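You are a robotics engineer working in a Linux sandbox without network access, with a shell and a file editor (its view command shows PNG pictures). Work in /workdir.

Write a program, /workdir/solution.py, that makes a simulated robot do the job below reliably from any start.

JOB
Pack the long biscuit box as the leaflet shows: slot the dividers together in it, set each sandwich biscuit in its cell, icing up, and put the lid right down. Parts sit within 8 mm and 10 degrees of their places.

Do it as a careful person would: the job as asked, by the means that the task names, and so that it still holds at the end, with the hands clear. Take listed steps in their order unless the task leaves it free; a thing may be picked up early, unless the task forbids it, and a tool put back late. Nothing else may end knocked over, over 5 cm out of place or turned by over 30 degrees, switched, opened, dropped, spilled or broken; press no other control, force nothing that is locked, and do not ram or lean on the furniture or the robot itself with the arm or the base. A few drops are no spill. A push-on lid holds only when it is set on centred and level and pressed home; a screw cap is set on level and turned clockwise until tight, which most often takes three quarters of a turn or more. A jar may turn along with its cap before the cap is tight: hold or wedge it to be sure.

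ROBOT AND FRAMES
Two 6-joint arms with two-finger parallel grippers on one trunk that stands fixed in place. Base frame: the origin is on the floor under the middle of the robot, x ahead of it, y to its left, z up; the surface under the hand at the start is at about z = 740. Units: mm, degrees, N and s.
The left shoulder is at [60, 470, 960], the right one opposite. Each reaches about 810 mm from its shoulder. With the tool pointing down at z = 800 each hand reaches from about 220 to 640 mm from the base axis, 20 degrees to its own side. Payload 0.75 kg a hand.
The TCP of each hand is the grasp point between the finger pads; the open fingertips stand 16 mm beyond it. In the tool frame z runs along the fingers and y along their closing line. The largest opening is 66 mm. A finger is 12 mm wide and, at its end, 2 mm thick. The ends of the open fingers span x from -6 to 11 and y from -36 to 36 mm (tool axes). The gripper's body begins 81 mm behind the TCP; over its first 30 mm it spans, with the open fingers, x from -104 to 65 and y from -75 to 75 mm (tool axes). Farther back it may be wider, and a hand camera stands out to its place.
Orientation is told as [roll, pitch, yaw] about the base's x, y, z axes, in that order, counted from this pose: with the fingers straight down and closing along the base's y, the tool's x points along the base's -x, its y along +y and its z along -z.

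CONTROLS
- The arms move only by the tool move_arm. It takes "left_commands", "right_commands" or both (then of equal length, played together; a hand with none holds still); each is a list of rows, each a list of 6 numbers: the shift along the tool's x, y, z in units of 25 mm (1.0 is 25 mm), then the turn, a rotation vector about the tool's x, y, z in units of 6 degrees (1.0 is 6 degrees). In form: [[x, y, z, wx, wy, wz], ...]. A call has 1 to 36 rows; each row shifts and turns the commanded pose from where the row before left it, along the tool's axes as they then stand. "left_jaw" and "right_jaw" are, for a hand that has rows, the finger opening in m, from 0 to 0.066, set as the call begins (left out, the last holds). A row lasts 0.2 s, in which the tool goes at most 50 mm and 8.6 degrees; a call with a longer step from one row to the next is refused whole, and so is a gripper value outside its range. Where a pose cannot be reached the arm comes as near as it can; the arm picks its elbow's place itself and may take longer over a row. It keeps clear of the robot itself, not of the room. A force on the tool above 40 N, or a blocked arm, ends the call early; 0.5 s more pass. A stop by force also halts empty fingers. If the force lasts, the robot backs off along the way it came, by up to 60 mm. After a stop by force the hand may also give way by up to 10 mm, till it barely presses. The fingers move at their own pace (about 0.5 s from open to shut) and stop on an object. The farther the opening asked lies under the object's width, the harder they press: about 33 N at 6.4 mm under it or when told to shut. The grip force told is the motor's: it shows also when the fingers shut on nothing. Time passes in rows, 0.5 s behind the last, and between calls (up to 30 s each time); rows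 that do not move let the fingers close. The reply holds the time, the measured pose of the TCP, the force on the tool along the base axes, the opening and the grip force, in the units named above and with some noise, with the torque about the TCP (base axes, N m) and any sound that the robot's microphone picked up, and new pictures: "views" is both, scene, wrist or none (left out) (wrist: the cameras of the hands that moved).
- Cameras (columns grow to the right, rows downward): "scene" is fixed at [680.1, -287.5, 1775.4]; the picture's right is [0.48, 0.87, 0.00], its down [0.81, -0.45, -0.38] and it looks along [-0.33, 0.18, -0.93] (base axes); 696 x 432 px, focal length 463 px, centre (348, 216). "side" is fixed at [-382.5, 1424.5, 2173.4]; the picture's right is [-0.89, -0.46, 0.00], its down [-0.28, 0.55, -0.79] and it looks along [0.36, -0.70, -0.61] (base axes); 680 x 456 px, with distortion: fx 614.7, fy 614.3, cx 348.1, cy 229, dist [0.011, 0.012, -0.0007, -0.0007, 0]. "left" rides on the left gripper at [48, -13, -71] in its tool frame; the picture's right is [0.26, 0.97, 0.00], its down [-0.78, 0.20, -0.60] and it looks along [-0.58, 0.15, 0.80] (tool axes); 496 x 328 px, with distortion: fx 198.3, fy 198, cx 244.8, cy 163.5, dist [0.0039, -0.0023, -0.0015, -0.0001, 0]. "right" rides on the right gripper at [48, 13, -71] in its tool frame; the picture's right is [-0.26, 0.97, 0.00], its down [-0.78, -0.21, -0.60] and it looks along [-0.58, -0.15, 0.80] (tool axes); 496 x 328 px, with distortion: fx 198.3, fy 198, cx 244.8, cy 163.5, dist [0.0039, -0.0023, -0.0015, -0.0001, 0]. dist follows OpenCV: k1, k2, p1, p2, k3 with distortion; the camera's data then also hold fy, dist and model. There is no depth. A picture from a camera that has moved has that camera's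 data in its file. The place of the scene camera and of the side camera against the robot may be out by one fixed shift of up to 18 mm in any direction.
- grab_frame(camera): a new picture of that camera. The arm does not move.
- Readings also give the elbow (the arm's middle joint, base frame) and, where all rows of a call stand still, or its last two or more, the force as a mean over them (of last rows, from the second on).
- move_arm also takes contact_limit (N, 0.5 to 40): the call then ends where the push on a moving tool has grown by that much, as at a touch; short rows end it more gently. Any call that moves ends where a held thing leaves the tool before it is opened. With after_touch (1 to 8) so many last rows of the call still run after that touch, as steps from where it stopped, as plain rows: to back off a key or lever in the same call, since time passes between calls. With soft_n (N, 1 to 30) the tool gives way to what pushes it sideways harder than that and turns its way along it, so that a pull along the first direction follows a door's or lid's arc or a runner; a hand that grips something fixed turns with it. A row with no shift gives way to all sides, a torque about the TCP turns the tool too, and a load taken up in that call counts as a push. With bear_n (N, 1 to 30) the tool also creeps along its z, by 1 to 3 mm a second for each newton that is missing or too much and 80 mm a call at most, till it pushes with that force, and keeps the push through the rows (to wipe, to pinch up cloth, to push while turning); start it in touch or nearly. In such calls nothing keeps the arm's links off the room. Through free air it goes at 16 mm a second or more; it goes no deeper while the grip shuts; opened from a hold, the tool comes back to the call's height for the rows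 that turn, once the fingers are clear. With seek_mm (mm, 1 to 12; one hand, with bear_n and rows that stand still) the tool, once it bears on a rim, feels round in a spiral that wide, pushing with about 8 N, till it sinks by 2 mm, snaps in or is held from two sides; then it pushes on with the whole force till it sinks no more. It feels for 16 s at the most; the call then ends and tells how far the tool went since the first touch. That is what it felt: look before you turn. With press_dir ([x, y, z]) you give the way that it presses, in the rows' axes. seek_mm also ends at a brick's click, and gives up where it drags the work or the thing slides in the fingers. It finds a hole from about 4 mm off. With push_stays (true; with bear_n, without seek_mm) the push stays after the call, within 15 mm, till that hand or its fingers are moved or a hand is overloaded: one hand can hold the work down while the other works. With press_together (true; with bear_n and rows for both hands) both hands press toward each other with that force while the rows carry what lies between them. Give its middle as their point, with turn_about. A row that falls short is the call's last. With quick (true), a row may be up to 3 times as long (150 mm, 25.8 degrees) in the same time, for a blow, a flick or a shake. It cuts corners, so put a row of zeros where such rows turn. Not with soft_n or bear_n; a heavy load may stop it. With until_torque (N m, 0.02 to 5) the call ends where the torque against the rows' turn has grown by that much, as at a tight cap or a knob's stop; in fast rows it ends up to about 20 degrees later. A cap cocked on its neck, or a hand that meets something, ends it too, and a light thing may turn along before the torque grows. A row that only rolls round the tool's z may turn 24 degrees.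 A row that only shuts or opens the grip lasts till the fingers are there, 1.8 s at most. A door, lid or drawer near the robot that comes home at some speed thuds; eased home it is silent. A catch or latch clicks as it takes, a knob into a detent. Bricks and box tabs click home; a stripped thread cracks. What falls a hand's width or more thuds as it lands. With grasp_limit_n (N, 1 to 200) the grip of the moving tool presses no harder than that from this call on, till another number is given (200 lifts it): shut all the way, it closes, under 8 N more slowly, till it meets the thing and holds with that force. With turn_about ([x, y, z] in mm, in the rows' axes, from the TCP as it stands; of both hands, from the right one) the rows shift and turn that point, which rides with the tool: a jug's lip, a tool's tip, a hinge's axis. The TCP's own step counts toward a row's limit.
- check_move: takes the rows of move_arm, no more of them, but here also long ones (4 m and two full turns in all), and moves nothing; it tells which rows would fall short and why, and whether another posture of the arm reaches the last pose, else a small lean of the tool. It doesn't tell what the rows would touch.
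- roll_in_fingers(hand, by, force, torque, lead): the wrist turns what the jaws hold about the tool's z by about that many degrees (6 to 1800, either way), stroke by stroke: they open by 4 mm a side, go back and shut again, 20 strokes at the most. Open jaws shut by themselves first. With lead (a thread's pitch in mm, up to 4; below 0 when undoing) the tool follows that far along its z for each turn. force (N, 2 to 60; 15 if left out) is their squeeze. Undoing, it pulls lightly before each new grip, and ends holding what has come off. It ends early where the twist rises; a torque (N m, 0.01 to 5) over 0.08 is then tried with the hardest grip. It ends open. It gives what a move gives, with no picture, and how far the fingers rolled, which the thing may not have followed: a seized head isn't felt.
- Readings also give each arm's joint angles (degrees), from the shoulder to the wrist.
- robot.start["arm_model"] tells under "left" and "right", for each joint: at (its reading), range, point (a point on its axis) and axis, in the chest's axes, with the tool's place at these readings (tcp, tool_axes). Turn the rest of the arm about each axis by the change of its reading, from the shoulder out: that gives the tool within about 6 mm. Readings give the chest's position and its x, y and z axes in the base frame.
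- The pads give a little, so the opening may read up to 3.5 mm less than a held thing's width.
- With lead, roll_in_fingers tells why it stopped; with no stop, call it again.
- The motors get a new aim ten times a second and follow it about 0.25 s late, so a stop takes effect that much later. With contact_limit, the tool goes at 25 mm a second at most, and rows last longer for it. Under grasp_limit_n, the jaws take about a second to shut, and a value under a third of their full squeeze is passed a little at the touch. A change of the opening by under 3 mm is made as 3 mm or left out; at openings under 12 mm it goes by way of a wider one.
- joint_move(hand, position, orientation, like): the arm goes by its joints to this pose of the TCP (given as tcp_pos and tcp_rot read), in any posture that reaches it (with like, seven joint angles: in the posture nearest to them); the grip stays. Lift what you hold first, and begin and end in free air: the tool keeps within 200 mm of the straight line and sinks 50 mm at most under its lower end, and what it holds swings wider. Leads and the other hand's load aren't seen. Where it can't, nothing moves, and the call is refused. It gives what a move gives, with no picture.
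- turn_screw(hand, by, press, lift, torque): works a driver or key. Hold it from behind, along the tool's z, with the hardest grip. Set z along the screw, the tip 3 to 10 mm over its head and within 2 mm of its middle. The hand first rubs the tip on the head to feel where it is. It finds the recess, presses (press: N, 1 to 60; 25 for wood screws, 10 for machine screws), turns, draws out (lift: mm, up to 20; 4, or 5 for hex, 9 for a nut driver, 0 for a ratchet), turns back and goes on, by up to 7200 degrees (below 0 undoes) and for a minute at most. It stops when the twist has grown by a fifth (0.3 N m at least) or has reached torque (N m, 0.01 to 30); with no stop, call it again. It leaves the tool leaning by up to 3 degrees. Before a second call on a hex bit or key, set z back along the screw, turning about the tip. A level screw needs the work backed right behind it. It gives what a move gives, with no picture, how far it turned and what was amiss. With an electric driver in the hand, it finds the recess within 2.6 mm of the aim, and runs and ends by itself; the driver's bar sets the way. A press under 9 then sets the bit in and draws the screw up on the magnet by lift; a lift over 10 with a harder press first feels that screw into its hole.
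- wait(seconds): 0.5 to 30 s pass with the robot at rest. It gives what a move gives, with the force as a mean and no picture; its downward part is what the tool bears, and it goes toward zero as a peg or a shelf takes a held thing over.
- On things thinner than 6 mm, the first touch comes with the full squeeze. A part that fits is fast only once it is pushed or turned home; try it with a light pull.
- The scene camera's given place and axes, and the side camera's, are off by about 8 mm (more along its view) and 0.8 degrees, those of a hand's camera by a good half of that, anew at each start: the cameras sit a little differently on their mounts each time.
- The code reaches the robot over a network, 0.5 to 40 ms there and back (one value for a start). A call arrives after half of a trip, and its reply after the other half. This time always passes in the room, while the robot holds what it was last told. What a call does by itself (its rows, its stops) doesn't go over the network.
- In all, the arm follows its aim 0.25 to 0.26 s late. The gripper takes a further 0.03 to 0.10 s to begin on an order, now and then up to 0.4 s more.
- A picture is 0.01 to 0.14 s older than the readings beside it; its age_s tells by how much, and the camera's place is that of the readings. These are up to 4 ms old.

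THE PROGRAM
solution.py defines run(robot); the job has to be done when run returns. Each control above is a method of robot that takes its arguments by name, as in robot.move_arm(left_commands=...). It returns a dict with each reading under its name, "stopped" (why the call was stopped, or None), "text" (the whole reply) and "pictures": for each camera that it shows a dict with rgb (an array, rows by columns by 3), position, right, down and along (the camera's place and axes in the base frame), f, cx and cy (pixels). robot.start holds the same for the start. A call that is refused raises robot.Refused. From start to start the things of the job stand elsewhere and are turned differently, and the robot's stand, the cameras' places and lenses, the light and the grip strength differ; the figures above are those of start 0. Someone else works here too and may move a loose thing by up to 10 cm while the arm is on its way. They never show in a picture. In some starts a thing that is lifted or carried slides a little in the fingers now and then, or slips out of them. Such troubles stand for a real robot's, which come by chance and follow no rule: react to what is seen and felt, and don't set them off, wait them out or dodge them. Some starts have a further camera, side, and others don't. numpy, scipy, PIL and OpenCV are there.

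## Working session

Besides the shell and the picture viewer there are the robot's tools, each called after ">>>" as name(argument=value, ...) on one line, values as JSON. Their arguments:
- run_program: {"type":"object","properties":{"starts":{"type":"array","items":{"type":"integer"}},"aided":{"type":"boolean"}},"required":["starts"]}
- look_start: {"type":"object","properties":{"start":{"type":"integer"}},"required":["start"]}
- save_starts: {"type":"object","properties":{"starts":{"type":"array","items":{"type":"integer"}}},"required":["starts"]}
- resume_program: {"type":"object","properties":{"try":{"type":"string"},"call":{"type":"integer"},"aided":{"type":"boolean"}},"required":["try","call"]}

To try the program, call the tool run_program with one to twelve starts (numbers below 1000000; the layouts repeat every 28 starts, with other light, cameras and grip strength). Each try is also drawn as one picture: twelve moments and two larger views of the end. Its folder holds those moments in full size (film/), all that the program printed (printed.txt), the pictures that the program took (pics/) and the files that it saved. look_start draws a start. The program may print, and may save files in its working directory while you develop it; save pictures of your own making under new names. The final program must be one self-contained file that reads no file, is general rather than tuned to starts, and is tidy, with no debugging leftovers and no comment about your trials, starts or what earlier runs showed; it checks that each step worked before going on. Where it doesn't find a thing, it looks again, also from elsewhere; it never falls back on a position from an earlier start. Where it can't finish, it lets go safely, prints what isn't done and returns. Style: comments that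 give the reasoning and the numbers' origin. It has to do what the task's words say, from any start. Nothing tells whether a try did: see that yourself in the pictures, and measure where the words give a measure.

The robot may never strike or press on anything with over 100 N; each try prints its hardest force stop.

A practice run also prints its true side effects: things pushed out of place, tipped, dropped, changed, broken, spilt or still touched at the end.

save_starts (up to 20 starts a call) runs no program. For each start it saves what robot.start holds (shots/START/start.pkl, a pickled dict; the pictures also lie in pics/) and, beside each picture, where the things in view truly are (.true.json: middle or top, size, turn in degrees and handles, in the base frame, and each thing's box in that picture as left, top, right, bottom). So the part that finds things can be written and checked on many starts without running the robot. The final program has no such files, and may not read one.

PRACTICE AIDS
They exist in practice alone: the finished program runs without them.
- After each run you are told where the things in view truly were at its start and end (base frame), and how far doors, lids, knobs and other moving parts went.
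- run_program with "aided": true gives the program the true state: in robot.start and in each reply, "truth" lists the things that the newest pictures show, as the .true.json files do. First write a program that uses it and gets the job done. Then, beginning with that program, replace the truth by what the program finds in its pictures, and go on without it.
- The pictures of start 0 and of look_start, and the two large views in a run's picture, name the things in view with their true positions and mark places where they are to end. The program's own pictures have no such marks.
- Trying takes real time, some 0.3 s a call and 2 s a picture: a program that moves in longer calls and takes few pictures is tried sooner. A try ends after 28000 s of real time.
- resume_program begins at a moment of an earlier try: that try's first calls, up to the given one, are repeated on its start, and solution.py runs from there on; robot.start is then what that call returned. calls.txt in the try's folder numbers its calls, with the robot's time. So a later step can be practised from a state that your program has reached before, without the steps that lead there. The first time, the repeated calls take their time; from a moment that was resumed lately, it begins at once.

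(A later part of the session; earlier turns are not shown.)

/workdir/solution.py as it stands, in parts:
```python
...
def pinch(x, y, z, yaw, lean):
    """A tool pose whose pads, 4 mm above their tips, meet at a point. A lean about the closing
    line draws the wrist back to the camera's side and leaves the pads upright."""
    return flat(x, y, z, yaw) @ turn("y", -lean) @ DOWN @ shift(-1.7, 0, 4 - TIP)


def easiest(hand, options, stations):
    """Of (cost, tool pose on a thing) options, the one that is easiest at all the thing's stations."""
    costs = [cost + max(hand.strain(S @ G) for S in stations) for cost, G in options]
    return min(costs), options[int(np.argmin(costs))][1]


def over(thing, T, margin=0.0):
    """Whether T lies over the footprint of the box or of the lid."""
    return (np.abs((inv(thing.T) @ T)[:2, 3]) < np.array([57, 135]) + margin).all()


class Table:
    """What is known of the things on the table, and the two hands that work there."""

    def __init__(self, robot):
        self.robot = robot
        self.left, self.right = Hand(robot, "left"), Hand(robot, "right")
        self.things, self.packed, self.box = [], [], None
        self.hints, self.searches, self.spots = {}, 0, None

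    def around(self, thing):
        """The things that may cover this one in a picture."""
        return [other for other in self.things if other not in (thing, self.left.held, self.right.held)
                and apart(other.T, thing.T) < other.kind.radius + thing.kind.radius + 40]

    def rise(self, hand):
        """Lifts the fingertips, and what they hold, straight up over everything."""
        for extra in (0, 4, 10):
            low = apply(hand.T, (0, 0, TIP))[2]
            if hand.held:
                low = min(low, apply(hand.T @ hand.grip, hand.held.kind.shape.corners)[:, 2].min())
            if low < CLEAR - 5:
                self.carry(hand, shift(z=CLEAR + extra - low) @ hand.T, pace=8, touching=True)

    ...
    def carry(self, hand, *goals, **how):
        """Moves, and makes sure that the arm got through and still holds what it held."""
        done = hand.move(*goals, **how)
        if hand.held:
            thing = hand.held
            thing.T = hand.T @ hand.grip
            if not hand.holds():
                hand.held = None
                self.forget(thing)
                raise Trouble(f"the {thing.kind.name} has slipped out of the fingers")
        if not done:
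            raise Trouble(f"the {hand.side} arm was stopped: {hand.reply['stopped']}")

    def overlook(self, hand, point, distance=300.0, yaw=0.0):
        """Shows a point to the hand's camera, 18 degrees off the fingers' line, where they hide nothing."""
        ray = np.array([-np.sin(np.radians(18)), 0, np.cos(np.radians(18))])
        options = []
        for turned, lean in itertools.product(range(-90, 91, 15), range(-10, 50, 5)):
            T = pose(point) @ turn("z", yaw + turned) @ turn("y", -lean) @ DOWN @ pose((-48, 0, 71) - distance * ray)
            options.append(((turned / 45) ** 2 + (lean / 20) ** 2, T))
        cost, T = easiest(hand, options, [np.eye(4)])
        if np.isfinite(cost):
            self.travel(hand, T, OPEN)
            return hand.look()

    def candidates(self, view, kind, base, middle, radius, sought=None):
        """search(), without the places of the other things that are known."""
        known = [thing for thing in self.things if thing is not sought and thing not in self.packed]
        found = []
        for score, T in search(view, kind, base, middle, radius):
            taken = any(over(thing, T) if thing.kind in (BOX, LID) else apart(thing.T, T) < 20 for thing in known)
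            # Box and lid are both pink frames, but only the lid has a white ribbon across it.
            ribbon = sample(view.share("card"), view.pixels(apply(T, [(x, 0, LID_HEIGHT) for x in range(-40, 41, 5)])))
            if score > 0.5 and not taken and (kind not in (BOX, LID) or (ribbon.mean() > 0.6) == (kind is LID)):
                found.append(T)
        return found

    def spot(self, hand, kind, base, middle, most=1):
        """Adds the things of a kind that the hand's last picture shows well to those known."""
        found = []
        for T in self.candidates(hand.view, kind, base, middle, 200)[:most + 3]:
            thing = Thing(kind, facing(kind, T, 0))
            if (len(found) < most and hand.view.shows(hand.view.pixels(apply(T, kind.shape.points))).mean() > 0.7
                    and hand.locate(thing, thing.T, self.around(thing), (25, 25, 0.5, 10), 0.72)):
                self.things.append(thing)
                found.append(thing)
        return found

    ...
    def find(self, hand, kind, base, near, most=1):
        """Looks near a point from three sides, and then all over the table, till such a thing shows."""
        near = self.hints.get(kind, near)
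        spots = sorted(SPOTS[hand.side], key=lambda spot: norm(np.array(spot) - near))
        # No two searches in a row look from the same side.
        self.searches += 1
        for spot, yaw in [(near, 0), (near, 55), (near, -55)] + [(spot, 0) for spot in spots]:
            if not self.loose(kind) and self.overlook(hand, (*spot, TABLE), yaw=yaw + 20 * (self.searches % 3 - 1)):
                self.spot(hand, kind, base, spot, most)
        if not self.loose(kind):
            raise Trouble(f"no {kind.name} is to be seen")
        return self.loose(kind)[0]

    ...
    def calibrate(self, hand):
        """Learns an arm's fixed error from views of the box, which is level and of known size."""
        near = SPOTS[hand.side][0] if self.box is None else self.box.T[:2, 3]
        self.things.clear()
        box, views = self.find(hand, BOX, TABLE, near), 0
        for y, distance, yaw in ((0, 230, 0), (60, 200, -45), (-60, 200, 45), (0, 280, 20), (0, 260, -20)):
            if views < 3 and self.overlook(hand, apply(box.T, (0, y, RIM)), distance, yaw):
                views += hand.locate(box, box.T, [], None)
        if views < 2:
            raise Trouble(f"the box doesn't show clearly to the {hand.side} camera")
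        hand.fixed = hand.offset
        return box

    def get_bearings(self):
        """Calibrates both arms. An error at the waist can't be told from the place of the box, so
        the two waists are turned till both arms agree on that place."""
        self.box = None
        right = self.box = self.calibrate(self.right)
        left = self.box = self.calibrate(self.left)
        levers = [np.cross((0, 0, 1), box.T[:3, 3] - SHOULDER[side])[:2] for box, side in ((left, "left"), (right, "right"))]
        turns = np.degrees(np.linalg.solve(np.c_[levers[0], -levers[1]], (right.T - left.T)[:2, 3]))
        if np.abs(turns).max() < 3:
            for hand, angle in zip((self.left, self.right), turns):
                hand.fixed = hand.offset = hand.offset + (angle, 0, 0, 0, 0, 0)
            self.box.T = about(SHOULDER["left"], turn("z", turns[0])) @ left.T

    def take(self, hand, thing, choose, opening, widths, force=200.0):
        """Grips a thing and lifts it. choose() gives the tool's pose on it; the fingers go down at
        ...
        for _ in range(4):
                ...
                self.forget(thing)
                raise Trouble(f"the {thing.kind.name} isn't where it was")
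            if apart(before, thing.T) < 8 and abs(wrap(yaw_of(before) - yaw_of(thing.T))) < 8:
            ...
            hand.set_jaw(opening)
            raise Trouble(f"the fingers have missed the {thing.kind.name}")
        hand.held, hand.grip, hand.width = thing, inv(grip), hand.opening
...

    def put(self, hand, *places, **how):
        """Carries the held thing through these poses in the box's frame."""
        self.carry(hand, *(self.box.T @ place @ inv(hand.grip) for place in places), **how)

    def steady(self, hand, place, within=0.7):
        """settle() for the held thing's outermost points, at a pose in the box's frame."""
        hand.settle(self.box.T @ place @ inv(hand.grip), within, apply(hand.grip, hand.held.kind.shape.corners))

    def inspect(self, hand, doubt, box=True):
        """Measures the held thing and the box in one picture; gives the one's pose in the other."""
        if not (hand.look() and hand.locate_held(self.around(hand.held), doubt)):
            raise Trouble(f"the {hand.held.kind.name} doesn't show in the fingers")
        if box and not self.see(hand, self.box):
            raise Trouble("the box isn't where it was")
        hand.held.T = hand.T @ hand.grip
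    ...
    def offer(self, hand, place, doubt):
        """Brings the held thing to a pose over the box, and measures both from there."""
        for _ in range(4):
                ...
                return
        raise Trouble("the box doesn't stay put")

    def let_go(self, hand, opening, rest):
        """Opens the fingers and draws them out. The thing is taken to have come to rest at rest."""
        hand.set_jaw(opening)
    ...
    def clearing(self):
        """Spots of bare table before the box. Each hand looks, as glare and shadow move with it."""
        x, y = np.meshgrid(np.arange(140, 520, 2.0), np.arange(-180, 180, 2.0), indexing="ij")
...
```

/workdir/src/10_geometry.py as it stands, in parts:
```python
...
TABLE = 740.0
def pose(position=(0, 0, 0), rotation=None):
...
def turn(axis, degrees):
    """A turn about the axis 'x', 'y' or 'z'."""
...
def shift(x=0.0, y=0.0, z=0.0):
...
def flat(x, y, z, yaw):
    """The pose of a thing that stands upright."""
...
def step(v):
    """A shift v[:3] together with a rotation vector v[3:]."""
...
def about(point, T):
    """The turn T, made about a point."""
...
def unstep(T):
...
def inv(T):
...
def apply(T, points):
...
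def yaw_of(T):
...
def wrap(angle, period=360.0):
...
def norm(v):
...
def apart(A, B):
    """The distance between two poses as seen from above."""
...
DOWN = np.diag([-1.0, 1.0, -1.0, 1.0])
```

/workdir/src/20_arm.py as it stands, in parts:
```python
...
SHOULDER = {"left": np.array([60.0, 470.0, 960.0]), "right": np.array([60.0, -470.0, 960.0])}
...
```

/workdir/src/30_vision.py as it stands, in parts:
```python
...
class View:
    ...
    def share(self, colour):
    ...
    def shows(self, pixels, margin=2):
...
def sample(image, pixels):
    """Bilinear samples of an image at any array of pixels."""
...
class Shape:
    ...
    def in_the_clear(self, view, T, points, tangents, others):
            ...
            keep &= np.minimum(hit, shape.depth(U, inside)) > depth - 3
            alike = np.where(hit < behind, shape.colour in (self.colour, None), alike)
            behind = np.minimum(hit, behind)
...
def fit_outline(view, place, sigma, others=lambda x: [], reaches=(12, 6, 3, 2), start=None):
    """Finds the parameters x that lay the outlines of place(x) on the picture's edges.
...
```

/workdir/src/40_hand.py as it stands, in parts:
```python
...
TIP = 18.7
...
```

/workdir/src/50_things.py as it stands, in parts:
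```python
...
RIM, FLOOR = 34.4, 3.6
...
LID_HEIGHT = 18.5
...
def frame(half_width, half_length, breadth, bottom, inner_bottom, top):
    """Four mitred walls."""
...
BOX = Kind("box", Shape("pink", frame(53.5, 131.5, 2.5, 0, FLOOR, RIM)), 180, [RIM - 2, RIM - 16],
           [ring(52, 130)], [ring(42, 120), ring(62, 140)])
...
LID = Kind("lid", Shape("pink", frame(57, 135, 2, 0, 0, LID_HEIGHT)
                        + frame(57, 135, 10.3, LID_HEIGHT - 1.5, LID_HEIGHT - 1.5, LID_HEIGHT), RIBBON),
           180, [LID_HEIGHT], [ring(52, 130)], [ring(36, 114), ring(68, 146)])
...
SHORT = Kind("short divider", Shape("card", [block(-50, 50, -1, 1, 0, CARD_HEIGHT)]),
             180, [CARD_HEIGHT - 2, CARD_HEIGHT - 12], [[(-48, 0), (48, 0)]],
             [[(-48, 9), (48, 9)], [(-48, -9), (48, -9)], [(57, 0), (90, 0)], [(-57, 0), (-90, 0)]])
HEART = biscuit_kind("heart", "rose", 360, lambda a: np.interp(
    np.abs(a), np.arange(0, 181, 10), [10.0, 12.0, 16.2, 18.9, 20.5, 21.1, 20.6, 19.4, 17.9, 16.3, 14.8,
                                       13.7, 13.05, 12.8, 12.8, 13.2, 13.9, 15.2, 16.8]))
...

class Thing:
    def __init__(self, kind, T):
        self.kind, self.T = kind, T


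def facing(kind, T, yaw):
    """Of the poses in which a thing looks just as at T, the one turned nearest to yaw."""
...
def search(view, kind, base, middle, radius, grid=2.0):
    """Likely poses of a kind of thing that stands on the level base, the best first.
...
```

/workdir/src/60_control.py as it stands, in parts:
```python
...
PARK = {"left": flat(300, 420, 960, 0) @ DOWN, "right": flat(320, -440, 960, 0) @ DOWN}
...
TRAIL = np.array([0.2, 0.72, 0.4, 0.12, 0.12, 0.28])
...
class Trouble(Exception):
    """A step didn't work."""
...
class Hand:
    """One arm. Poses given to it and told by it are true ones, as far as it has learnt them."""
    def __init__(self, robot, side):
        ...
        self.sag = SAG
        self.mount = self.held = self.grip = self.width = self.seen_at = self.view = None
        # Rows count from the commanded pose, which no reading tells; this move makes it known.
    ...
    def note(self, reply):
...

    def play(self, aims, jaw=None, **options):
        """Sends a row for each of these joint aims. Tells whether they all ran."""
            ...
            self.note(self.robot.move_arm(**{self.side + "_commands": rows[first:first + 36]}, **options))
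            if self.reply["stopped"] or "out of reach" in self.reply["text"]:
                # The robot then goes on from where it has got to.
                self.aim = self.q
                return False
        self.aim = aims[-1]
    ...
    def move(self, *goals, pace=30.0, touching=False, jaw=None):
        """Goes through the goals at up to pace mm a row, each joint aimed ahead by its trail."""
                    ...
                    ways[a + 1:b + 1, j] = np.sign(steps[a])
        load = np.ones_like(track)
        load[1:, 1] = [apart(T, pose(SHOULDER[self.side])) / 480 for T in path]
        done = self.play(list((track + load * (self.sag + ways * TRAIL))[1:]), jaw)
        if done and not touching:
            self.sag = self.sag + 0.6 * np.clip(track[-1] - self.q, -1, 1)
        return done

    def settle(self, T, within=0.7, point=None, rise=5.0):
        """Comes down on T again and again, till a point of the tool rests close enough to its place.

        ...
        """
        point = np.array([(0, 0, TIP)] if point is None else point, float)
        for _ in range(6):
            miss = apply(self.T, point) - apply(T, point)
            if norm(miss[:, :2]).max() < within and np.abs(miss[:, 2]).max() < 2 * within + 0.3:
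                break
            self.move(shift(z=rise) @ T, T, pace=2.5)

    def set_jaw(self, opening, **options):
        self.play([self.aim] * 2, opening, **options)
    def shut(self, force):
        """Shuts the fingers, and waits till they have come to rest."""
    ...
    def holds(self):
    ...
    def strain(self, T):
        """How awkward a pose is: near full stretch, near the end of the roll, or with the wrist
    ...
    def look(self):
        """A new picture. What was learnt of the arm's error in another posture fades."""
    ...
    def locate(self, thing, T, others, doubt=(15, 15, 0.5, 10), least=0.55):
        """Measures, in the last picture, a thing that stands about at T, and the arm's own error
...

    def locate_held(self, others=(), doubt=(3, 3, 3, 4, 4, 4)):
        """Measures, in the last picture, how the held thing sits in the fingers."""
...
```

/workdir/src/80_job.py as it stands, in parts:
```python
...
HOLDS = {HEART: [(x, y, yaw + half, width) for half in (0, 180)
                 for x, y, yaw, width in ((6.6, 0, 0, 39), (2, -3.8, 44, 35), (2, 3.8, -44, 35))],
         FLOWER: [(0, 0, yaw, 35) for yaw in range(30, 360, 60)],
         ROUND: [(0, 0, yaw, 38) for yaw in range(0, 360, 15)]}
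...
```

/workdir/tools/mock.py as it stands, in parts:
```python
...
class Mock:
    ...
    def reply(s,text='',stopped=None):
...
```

```bash
cd /workdir && cp -r src src_old1 && python3 - <<'EOF'
p='/workdir/src/30_vision.py';s=open(p).read()
s=s.replace("alike = np.where(hit < behind, shape.colour in (self.colour, None), alike)",
"alike = np.where(hit < behind, {shape.colour, self.colour} in ({self.colour}, {\"pink\", \"rose\"}), alike)")
open(p,'w').write(s)
p='/workdir/src/50_things.py';s=open(p).read()
s=s.replace('''class Thing:
    def __init__(self, kind, T):
        self.kind, self.T = kind, T
''','''class Thing:
    """A thing at the pose T, whose height may be out by level_doubt. Once packed, it has a seat."""

    def __init__(self, kind, T, level_doubt=0.5):
        self.kind, self.T, self.level_doubt, self.seat = kind, T, level_doubt, None
''')
open(p,'w').write(s)
p='/workdir/src/60_control.py';s=open(p).read()
s=s.replace('''                # The robot then goes on from where it has got to.
                self.aim = self.q
''','''                # The robot then aims to stay where it has got to.
                self.aim = self.q + self.load(self.read) * self.sag
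''')
s=s.replace('''        load = np.ones_like(track)
        load[1:, 1] = [apart(T, pose(SHOULDER[self.side])) / 480 for T in path]
        done = self.play(list((track + load * (self.sag + ways * TRAIL))[1:]), jaw)
        if done and not touching:
            self.sag = self.sag + 0.6 * np.clip(track[-1] - self.q, -1, 1)
''','''        done = self.play([q + self.load(T) * (self.sag + way * TRAIL) for q, way, T in zip(track[1:], ways[1:], path)], jaw)
        if done and not touching:
            self.sag = self.sag + 0.5 * np.clip(track[-1] - self.q, -1, 1)
''')
s=s.replace('''    def play(self, aims''','''    def load(self, T):
        return np.array([1, apart(T, pose(SHOULDER[self.side])) / 480, 1, 1, 1, 1])

    def play(self, aims''')
s=s.replace("self.mount = self.held = self.grip = self.width = self.seen_at = self.view = None","self.mount = self.seen_at = self.view = None\n        self.held = self.grip = self.width = self.source = None")
a=s.index("    def locate_held")
s=s[:a]+'''    def locate_held(self, others, doubt):
        """Measures, in the last picture, how the held thing sits in the fingers. doubt is the play
        that a grip leaves it; in case it has slid, a much wider play is tried as well."""
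        covers = [(other.kind.shape, inv(self.view.T) @ other.T) for other in others]

        def grip(x):
            return about((0, 0, TIP), step(x)) @ self.grip

        near, far = (fit_outline(self.view, lambda x: [(self.held.kind.shape, inv(self.mount) @ grip(x))],
                                 np.multiply(doubt, wider), lambda x: covers, reaches)
                     for wider, reaches in ((1, (12, 8, 5, 3, 2)), (4, (30, 24, 18, 12, 8, 5, 3, 2))))
        fit = far if far.share > near.share + 0.15 else near
        if fit.share < 0.5 or fit.matched < 15:
            return False
        self.grip = grip(fit.x)
        self.held.T = self.T @ self.grip
        return True
'''
open(p,'w').write(s)
EOF
cat > src/70_table.py <<'EOF'

# ---------------------------------------------------------------------------------------------
# Finding things, taking them and carrying them.
# ---------------------------------------------------------------------------------------------

# Spots to look at in a search. A picture from 300 mm covers some 200 mm ahead and 500 mm across.
SPOTS = {"left": [(x, y) for x in (450, 300, 600) for y in (190, -50, 420)],
         "right": [(x, y) for x in (420, 560, 280) for y in (-130, -430, 50)]}
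# Nothing of the job stands higher than the box, so all is carried over this level.
CLEAR = TABLE + RIM + 14
OPEN = 66.0


def pinch(x, y, z, yaw, lean):
    """A tool pose whose pads, 4 mm above their tips, meet at a point. A lean about the closing
    line draws the wrist back to the camera's side and leaves the pads upright."""
    return flat(x, y, z, yaw) @ turn("y", -lean) @ DOWN @ shift(-1.7, 0, 4 - TIP)


def easiest(hand, options, *stations):
    """Of (cost, tool pose on a thing) options, the one that is easiest at all the thing's stations."""
    costs = [cost + max(hand.strain(S @ G) for S in stations) for cost, G in options]
    return min(costs), options[int(np.argmin(costs))][1]


def cheapest(plans):
    return min(plans, key=lambda plan: plan[0])


def over(thing, T, margin=0.0):
    """Whether T lies over the footprint of the box or of the lid."""
    return (np.abs((inv(thing.T) @ T)[:2, 3]) < np.array([57, 135]) + margin).all()


class Table:
    """What is known of the things on the table, and the two hands that work there."""

    def __init__(self, robot):
        self.hands = self.right, self.left = Hand(robot, "right"), Hand(robot, "left")
        self.things, self.lost, self.searches = [], {}, 0
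        self.box = self.front = self.spots = None

    def packed(self):
        return [thing for thing in self.things if thing.seat is not None]

    def loose(self, kind):
        return [thing for thing in self.things if thing.kind is kind and thing.seat is None]

    def holder(self):
        return next((hand for hand in self.hands if hand.held), None)

    def around(self, thing):
        """The things that may cover this one in a picture."""
        return [other for other in self.things if other not in (thing, self.left.held, self.right.held)
                and apart(other.T, thing.T) < other.kind.radius + thing.kind.radius + 40]

    def forget(self, thing):
        """The next search for this kind of thing begins where this one has got lost."""
        self.things.remove(thing)
        self.lost[thing.kind] = thing.T[:2, 3]

    def carry(self, hand, *goals, **how):
        """Moves, and makes sure that the arm got through and still holds what it held."""
        done = hand.move(*goals, **how)
        stop = hand.reply["stopped"] or "out of reach"
        if hand.held:
            thing = hand.held
            thing.T = hand.T @ hand.grip
            if not done:
                hand.wait(1.5)
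            if not hand.holds():
                hand.held = None
                self.forget(thing)
                raise Trouble(f"the {thing.kind.name} has slipped out of the fingers")
        if not done:
            raise Trouble(f"the {hand.side} arm has stopped short: {stop}")

    def rise(self, hand):
        """Lifts the fingertips, and what they hold, straight up over everything."""
        for extra in (0, 4, 10):
            low = apply(hand.T, (0, 0, TIP))[2]
            if hand.held:
                low = min(low, apply(hand.T @ hand.grip, hand.held.kind.shape.corners)[:, 2].min())
            if low < CLEAR - 5:
                self.carry(hand, shift(z=CLEAR + extra - low) @ hand.T, pace=8, touching=True)

    def park(self, hand):
        if apart(hand.T, PARK[hand.side]) > 30:
            self.rise(hand)
            self.carry(hand, PARK[hand.side], pace=45)

    def travel(self, hand, T):
        """Goes to T over everything, with the other hand out of the way. Empty fingers open wide."""
        self.park(self.left if hand is self.right else self.right)
        self.rise(hand)
        self.carry(hand, T, pace=25 if hand.held else 45, jaw=None if hand.held else OPEN)

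    def overlook(self, hand, point, distance=300.0, yaw=0.0):
        """Shows a point to the hand's camera, 18 degrees off the fingers' line, where they hide nothing."""
        ray = np.array([-np.sin(np.radians(18)), 0, np.cos(np.radians(18))])
        options = []
        for turned, lean in itertools.product(range(-90, 91, 15), range(-10, 50, 5)):
            T = turn("z", yaw + turned) @ turn("y", -lean) @ DOWN @ pose((-48, 0, 71) - distance * ray)
            options.append(((turned / 45) ** 2 + (lean / 20) ** 2, T))
        cost, T = easiest(hand, options, pose(point))
        if np.isfinite(cost):
            self.travel(hand, pose(point) @ T)
            return hand.look()

    def candidates(self, view, kind, base, middle, radius, sought=None):
        """search(), without the places of the other things that are known."""
        found = []
        for score, T in search(view, kind, base, middle, radius):
            taken = any(other.kind is kind and other is not sought and apart(other.T, T) < 20 for other in self.things)
            # Box and lid are both pink frames, but only the lid has a white ribbon across it.
            ribbon = sample(view.share("card"), view.pixels(apply(T, [(x, 0, LID_HEIGHT) for x in range(-40, 41, 5)])))
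            if score > 0.5 and not taken and (kind not in (BOX, LID) or (ribbon.mean() > 0.6) == (kind is LID)):
                found.append(T)
        return found

    def spot(self, hand, kind, base, middle, most=1, level_doubt=0.5):
        """Adds the things of a kind that the hand's last picture shows well to those known."""
        found = []
        for T in self.candidates(hand.view, kind, base, middle, 200)[:most + 3]:
            thing = Thing(kind, facing(kind, T, self.front or 0), level_doubt)
            if (len(found) < most and hand.view.shows(hand.view.pixels(apply(T, kind.shape.points))).mean() > 0.7
                    and hand.locate(thing, thing.T, self.around(thing), (25, 25, level_doubt, 10), 0.72)):
                self.things.append(thing)
                found.append(thing)
        return found

    def find(self, hand, kind, base, near, most=1):
        """The loose things of a kind, or the one that has got lost, which may lie at any height.
        Looks near a point from three sides, and then all over the table, till such a thing shows."""
        found, bases, level_doubt = self.loose(kind), [base], 0.5
        if kind in self.lost:
            near, found, bases, level_doubt = self.lost.pop(kind), [], [base, TABLE + RIM - 10], 8.0
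            hand = self.left if near[1] > 0 else self.right
        spots = sorted(SPOTS[hand.side], key=lambda spot: norm(np.array(spot) - near))
        # No two searches in a row look from the same side.
        self.searches += not found
        for spot, yaw in [(near, 0), (near, 55), (near, -55)] + [(spot, 0) for spot in spots]:
            if not found and self.overlook(hand, (*spot, TABLE), yaw=yaw + 20 * (self.searches % 3 - 1)):
                for base in bases:
                    found = found or self.spot(hand, kind, base, spot, most, level_doubt)
        if not found:
            raise Trouble(f"no {kind.name} is to be seen")
        return found

    def see(self, hand, thing):
        """Measures a thing in the hand's last picture: where it was, or else up to 120 mm from there."""
        before = thing.T
        # Seen edge on, little more of a divider shows than its top.
        found = hand.locate(thing, before, self.around(thing), (15, 15, thing.level_doubt, 10),
                            0.4 if thing.kind is SHORT else 0.55)
        if not found and thing.kind is BOX:
            for T in self.candidates(hand.view, BOX, TABLE, before[:2, 3], 120, thing)[:3]:
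                found = found or hand.locate(thing, facing(BOX, T, yaw_of(before)), self.around(thing), least=0.65)
        if found and thing is self.box:
            for part in self.packed():
                part.T = thing.T @ inv(before) @ part.T
        return found

    def see_box(self, hand):
        """Looks for the box from farther off, and from more than one side if need be."""
        near = self.box.T[:2, 3]
        for offset, yaw in (((0, 0), 0), ((0, 0), 45), ((0, 0), -45), ((70, 0), 0), ((-70, 0), 0)):
            if self.overlook(hand, (*(near + offset), TABLE), 280, yaw) and self.see(hand, self.box):
                return
        raise Trouble("the box isn't to be seen")

    def calibrate(self, hand, near):
        """Learns an arm's fixed error from views of the box, which is level and of known size."""
        self.things.clear()
        box, views = self.find(hand, BOX, TABLE, near)[0], 0
        for y, distance, yaw in ((0, 230, 0), (60, 200, -45), (-60, 200, 45), (0, 280, 20), (0, 260, -20)):
            if views < 3 and self.overlook(hand, apply(box.T, (0, y, RIM)), distance, yaw):
                views += hand.locate(box, box.T, [], None)
        if views < 2:
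            raise Trouble(f"the box doesn't show clearly to the {hand.side} camera")
        hand.fixed = hand.offset
        return box

    def get_bearings(self):
        """Calibrates both arms. An error at the waist can't be told from the place of the box, so
        the two waists are turned till both arms agree on that place."""
        right = self.calibrate(self.right, SPOTS["right"][0])
        left = self.box = self.calibrate(self.left, right.T[:2, 3])
        levers = [np.cross((0, 0, 1), box.T[:3, 3] - SHOULDER[side])[:2] for box, side in ((left, "left"), (right, "right"))]
        turns = np.degrees(np.linalg.solve(np.c_[levers[0], -levers[1]], (right.T - left.T)[:2, 3]))
        if np.abs(turns).max() < 3:
            for hand, angle in zip((self.left, self.right), turns):
                hand.fixed = hand.offset = hand.offset + (angle, 0, 0, 0, 0, 0)
            self.box.T = about(SHOULDER["left"], turn("z", turns[0])) @ left.T

    def approach(self, hand, thing, grip, opening):
        """Brings the fingers, at this opening, to a pose on a thing that is measured just before."""
        first = thing.T
        for _ in range(3):
            before = thing.T
            self.travel(hand, shift(z=32) @ before @ grip)
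            if not (hand.look() and self.see(hand, thing)):
                if thing is not self.box:
                    self.forget(thing)
                raise Trouble(f"the {thing.kind.name} isn't where it was")
            if apart(before, thing.T) < 8 and abs(wrap(yaw_of(before) - yaw_of(thing.T))) < 8:
                break
        if apart(first, thing.T) > 40:
            raise Trouble(f"the {thing.kind.name} has been moved")
        T = thing.T @ grip
        self.carry(hand, shift(z=16) @ T, pace=5, jaw=opening)
        hand.settle(shift(z=16) @ T, 1.0)
        self.carry(hand, T, pace=3)
        hand.settle(T, 1.5, tries=2)

    def take(self, hand, thing, grip, opening, widths, force=200.0):
        """Grips a thing and lifts it. The fingers must stop between the two widths."""
        self.approach(hand, thing, grip, opening)
        hand.shut(force)
        if not widths[0] < hand.opening < widths[1]:
            hand.set_jaw(opening)
            raise Trouble(f"the fingers have missed the {thing.kind.name}")
        hand.held, hand.grip, hand.width, hand.source = thing, inv(grip), hand.opening, thing.T
        self.rise(hand)

    def put(self, hand, *places, **how):
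        """Carries the held thing through these poses in the box's frame."""
        self.carry(hand, *(self.box.T @ place @ inv(hand.grip) for place in places), **how)

    def steady(self, hand, place, within):
        """settle() for the held thing's outermost points, at a pose in the box's frame."""
        hand.settle(self.box.T @ place @ inv(hand.grip), within, apply(hand.grip, hand.held.kind.shape.corners))

    def inspect(self, hand, doubt, box=True):
        """Measures the held thing and the box in one picture; gives the one's pose in the other."""
        if not (hand.look() and hand.locate_held(self.around(hand.held), doubt)):
            raise Trouble(f"the {hand.held.kind.name} doesn't show in the fingers")
        if box and not self.see(hand, self.box):
            raise Trouble("the box isn't where it was")
        hand.held.T = hand.T @ hand.grip
        return inv(self.box.T) @ hand.held.T

    def offer(self, hand, place, doubt):
        """Brings the held thing to a pose over the box, and measures both from there."""
        for _ in range(4):
            self.travel(hand, self.box.T @ place @ inv(hand.grip))
            if norm(unstep(inv(place) @ self.inspect(hand, doubt))) < 7:
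                return
        raise Trouble("the box doesn't stay put")

    def let_go(self, hand, opening, rest):
        """Opens the fingers and draws them out. The thing is taken to have come to rest at rest."""
        # An arm that still pressed would spring forward as the grip opens.
        hand.relax()
        hand.set_jaw(opening)
        hand.held.T, hand.held = rest, None
        self.rise(hand)

    def set_down(self, hand, rest, doubt):
        """Sets the held thing down at a pose in the open."""
        self.travel(hand, shift(z=max(CLEAR - rest[2, 3], 14)) @ rest @ inv(hand.grip))
        if hand.look():
            hand.locate_held([], doubt)
        self.carry(hand, shift(z=0.5) @ rest @ inv(hand.grip), pace=4, touching=True)
        self.let_go(hand, min(hand.width + 20, OPEN), rest)

    def measure(self, hand, part):
        """The pose in the box's frame, tilted or not, of a packed part that lies in its seat or
        somewhat above it; None if it doesn't show so in the hand's last picture."""
        box = inv(hand.view.T) @ self.box.T
        covers = [(other.kind.shape, inv(hand.view.T) @ other.T) for other in self.around(part)]
        guesses = [part.seat, shift(z=10) @ part.seat]
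        if part.kind is SHORT:
            guesses += [part.seat @ turn("z", angle) for angle in (-12, 12)]
        fits = [fit_outline(hand.view, lambda x: [(part.kind.shape, box @ guess @ step(x))],
                            (3, 3, 2, 2, 2, 5), lambda x: covers, (9, 5, 3, 2)) for guess in guesses]
        # The seat is the likeliest, so another guess has to fit clearly better.
        best = int(np.argmax([fit.share - 0.1 * (i > 0) for i, fit in enumerate(fits)]))
        return guesses[best] @ step(fits[best].x) if fits[best].share > 0.5 and fits[best].matched > 15 else None

    def clearing(self):
        """Spots of bare table before the box. Each hand looks, as glare and shadow move with it."""
        x, y = np.meshgrid(np.arange(140, 520, 2.0), np.arange(-180, 180, 2.0), indexing="ij")
        bare = np.zeros(x.shape, bool)
        for hand in self.hands:
            view = self.overlook(hand, (self.box.T[0, 3] - 110, 0, TABLE), 280)
            if view:
                pixels = view.pixels(np.stack([x, y, 0 * x + TABLE], axis=-1))
                wood = view.shows(pixels) & (sample(view.share("wood"), pixels) > 0.5)
                lit = sample(view.smooth, pixels).max(axis=-1)
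                # The floor beyond the edge is brown too, but lies in the dark.
                bare |= wood & (lit > 0.5 * np.percentile(np.r_[lit[wood], 0], 80))
        room = 2 * cv2.distanceTransform(np.pad(cv2.medianBlur(bare.astype(np.uint8), 5), 1), cv2.DIST_L2, 5)[1:-1, 1:-1]
        return np.stack([x, y, room], axis=-1)[::5, ::5][room[::5, ::5] > 20]
EOF
python3 - <<'EOF'
p='/workdir/src/60_control.py';s=open(p).read()
s=s.replace("def settle(self, T, within=0.7, point=None, rise=5.0):","def settle(self, T, within, points=((0, 0, TIP),), tries=6):")
s=s.replace('''        point = np.array([(0, 0, TIP)] if point is None else point, float)
        for _ in range(6):
            miss = apply(self.T, point) - apply(T, point)''','''        for _ in range(tries):
            miss = apply(self.T, points) - apply(T, points)''')
s=s.replace("till a point of the tool rests close enough to its place.","till some points of the tool rest close enough to their places.")
s=s.replace("self.move(shift(z=rise) @ T, T, pace=2.5)","self.move(shift(z=5) @ T, T, pace=2.5)")
s=s.replace('''    def set_jaw(self''','''    def relax(self):
        """Aims each joint within its friction of where it is, so that the arm presses on nothing."""
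        load = self.load(self.read)
        idle = self.q + load * self.sag
        self.play([np.clip(self.aim, idle - 0.7 * load * TRAIL, idle + 0.7 * load * TRAIL)])

    def wait(self, seconds):
        self.note(self.robot.wait(seconds=seconds))

    def set_jaw(self''')
open(p,'w').write(s)
EOF
python3 - <<'EOF'
import glob
for f in sorted(glob.glob('/workdir/src/[1-8]*.py')): exec(open(f).read())
for k,h in HOLDS.items():
    for x,y,yaw,w in h[:3]:
        P=apply(inv(pinch(x,y,16,yaw,0)),k.shape.corners);print(k.name,yaw,w,P[:,1].min().round(1),P[:,1].max().round(1))
print(HEART.shape.corners.min(0),HEART.shape.corners.max(0))
EOF
```

```text
heart 0 39 -18.7 19.3
heart 44 35 -17.6 17.7
heart -44 35 -17.8 16.7
flower 30 35 -17.2 17.2
flower 90 35 -17.2 17.2
flower 150 35 -17.2 17.2
round biscuit 0 38 -18.9 18.9
round biscuit 15 38 -18.5 18.5
round biscuit 30 38 -18.9 18.9
[-17.53129819 -18.70283785   0.        ] [17.41687675 19.26676231 20.5       ]
```

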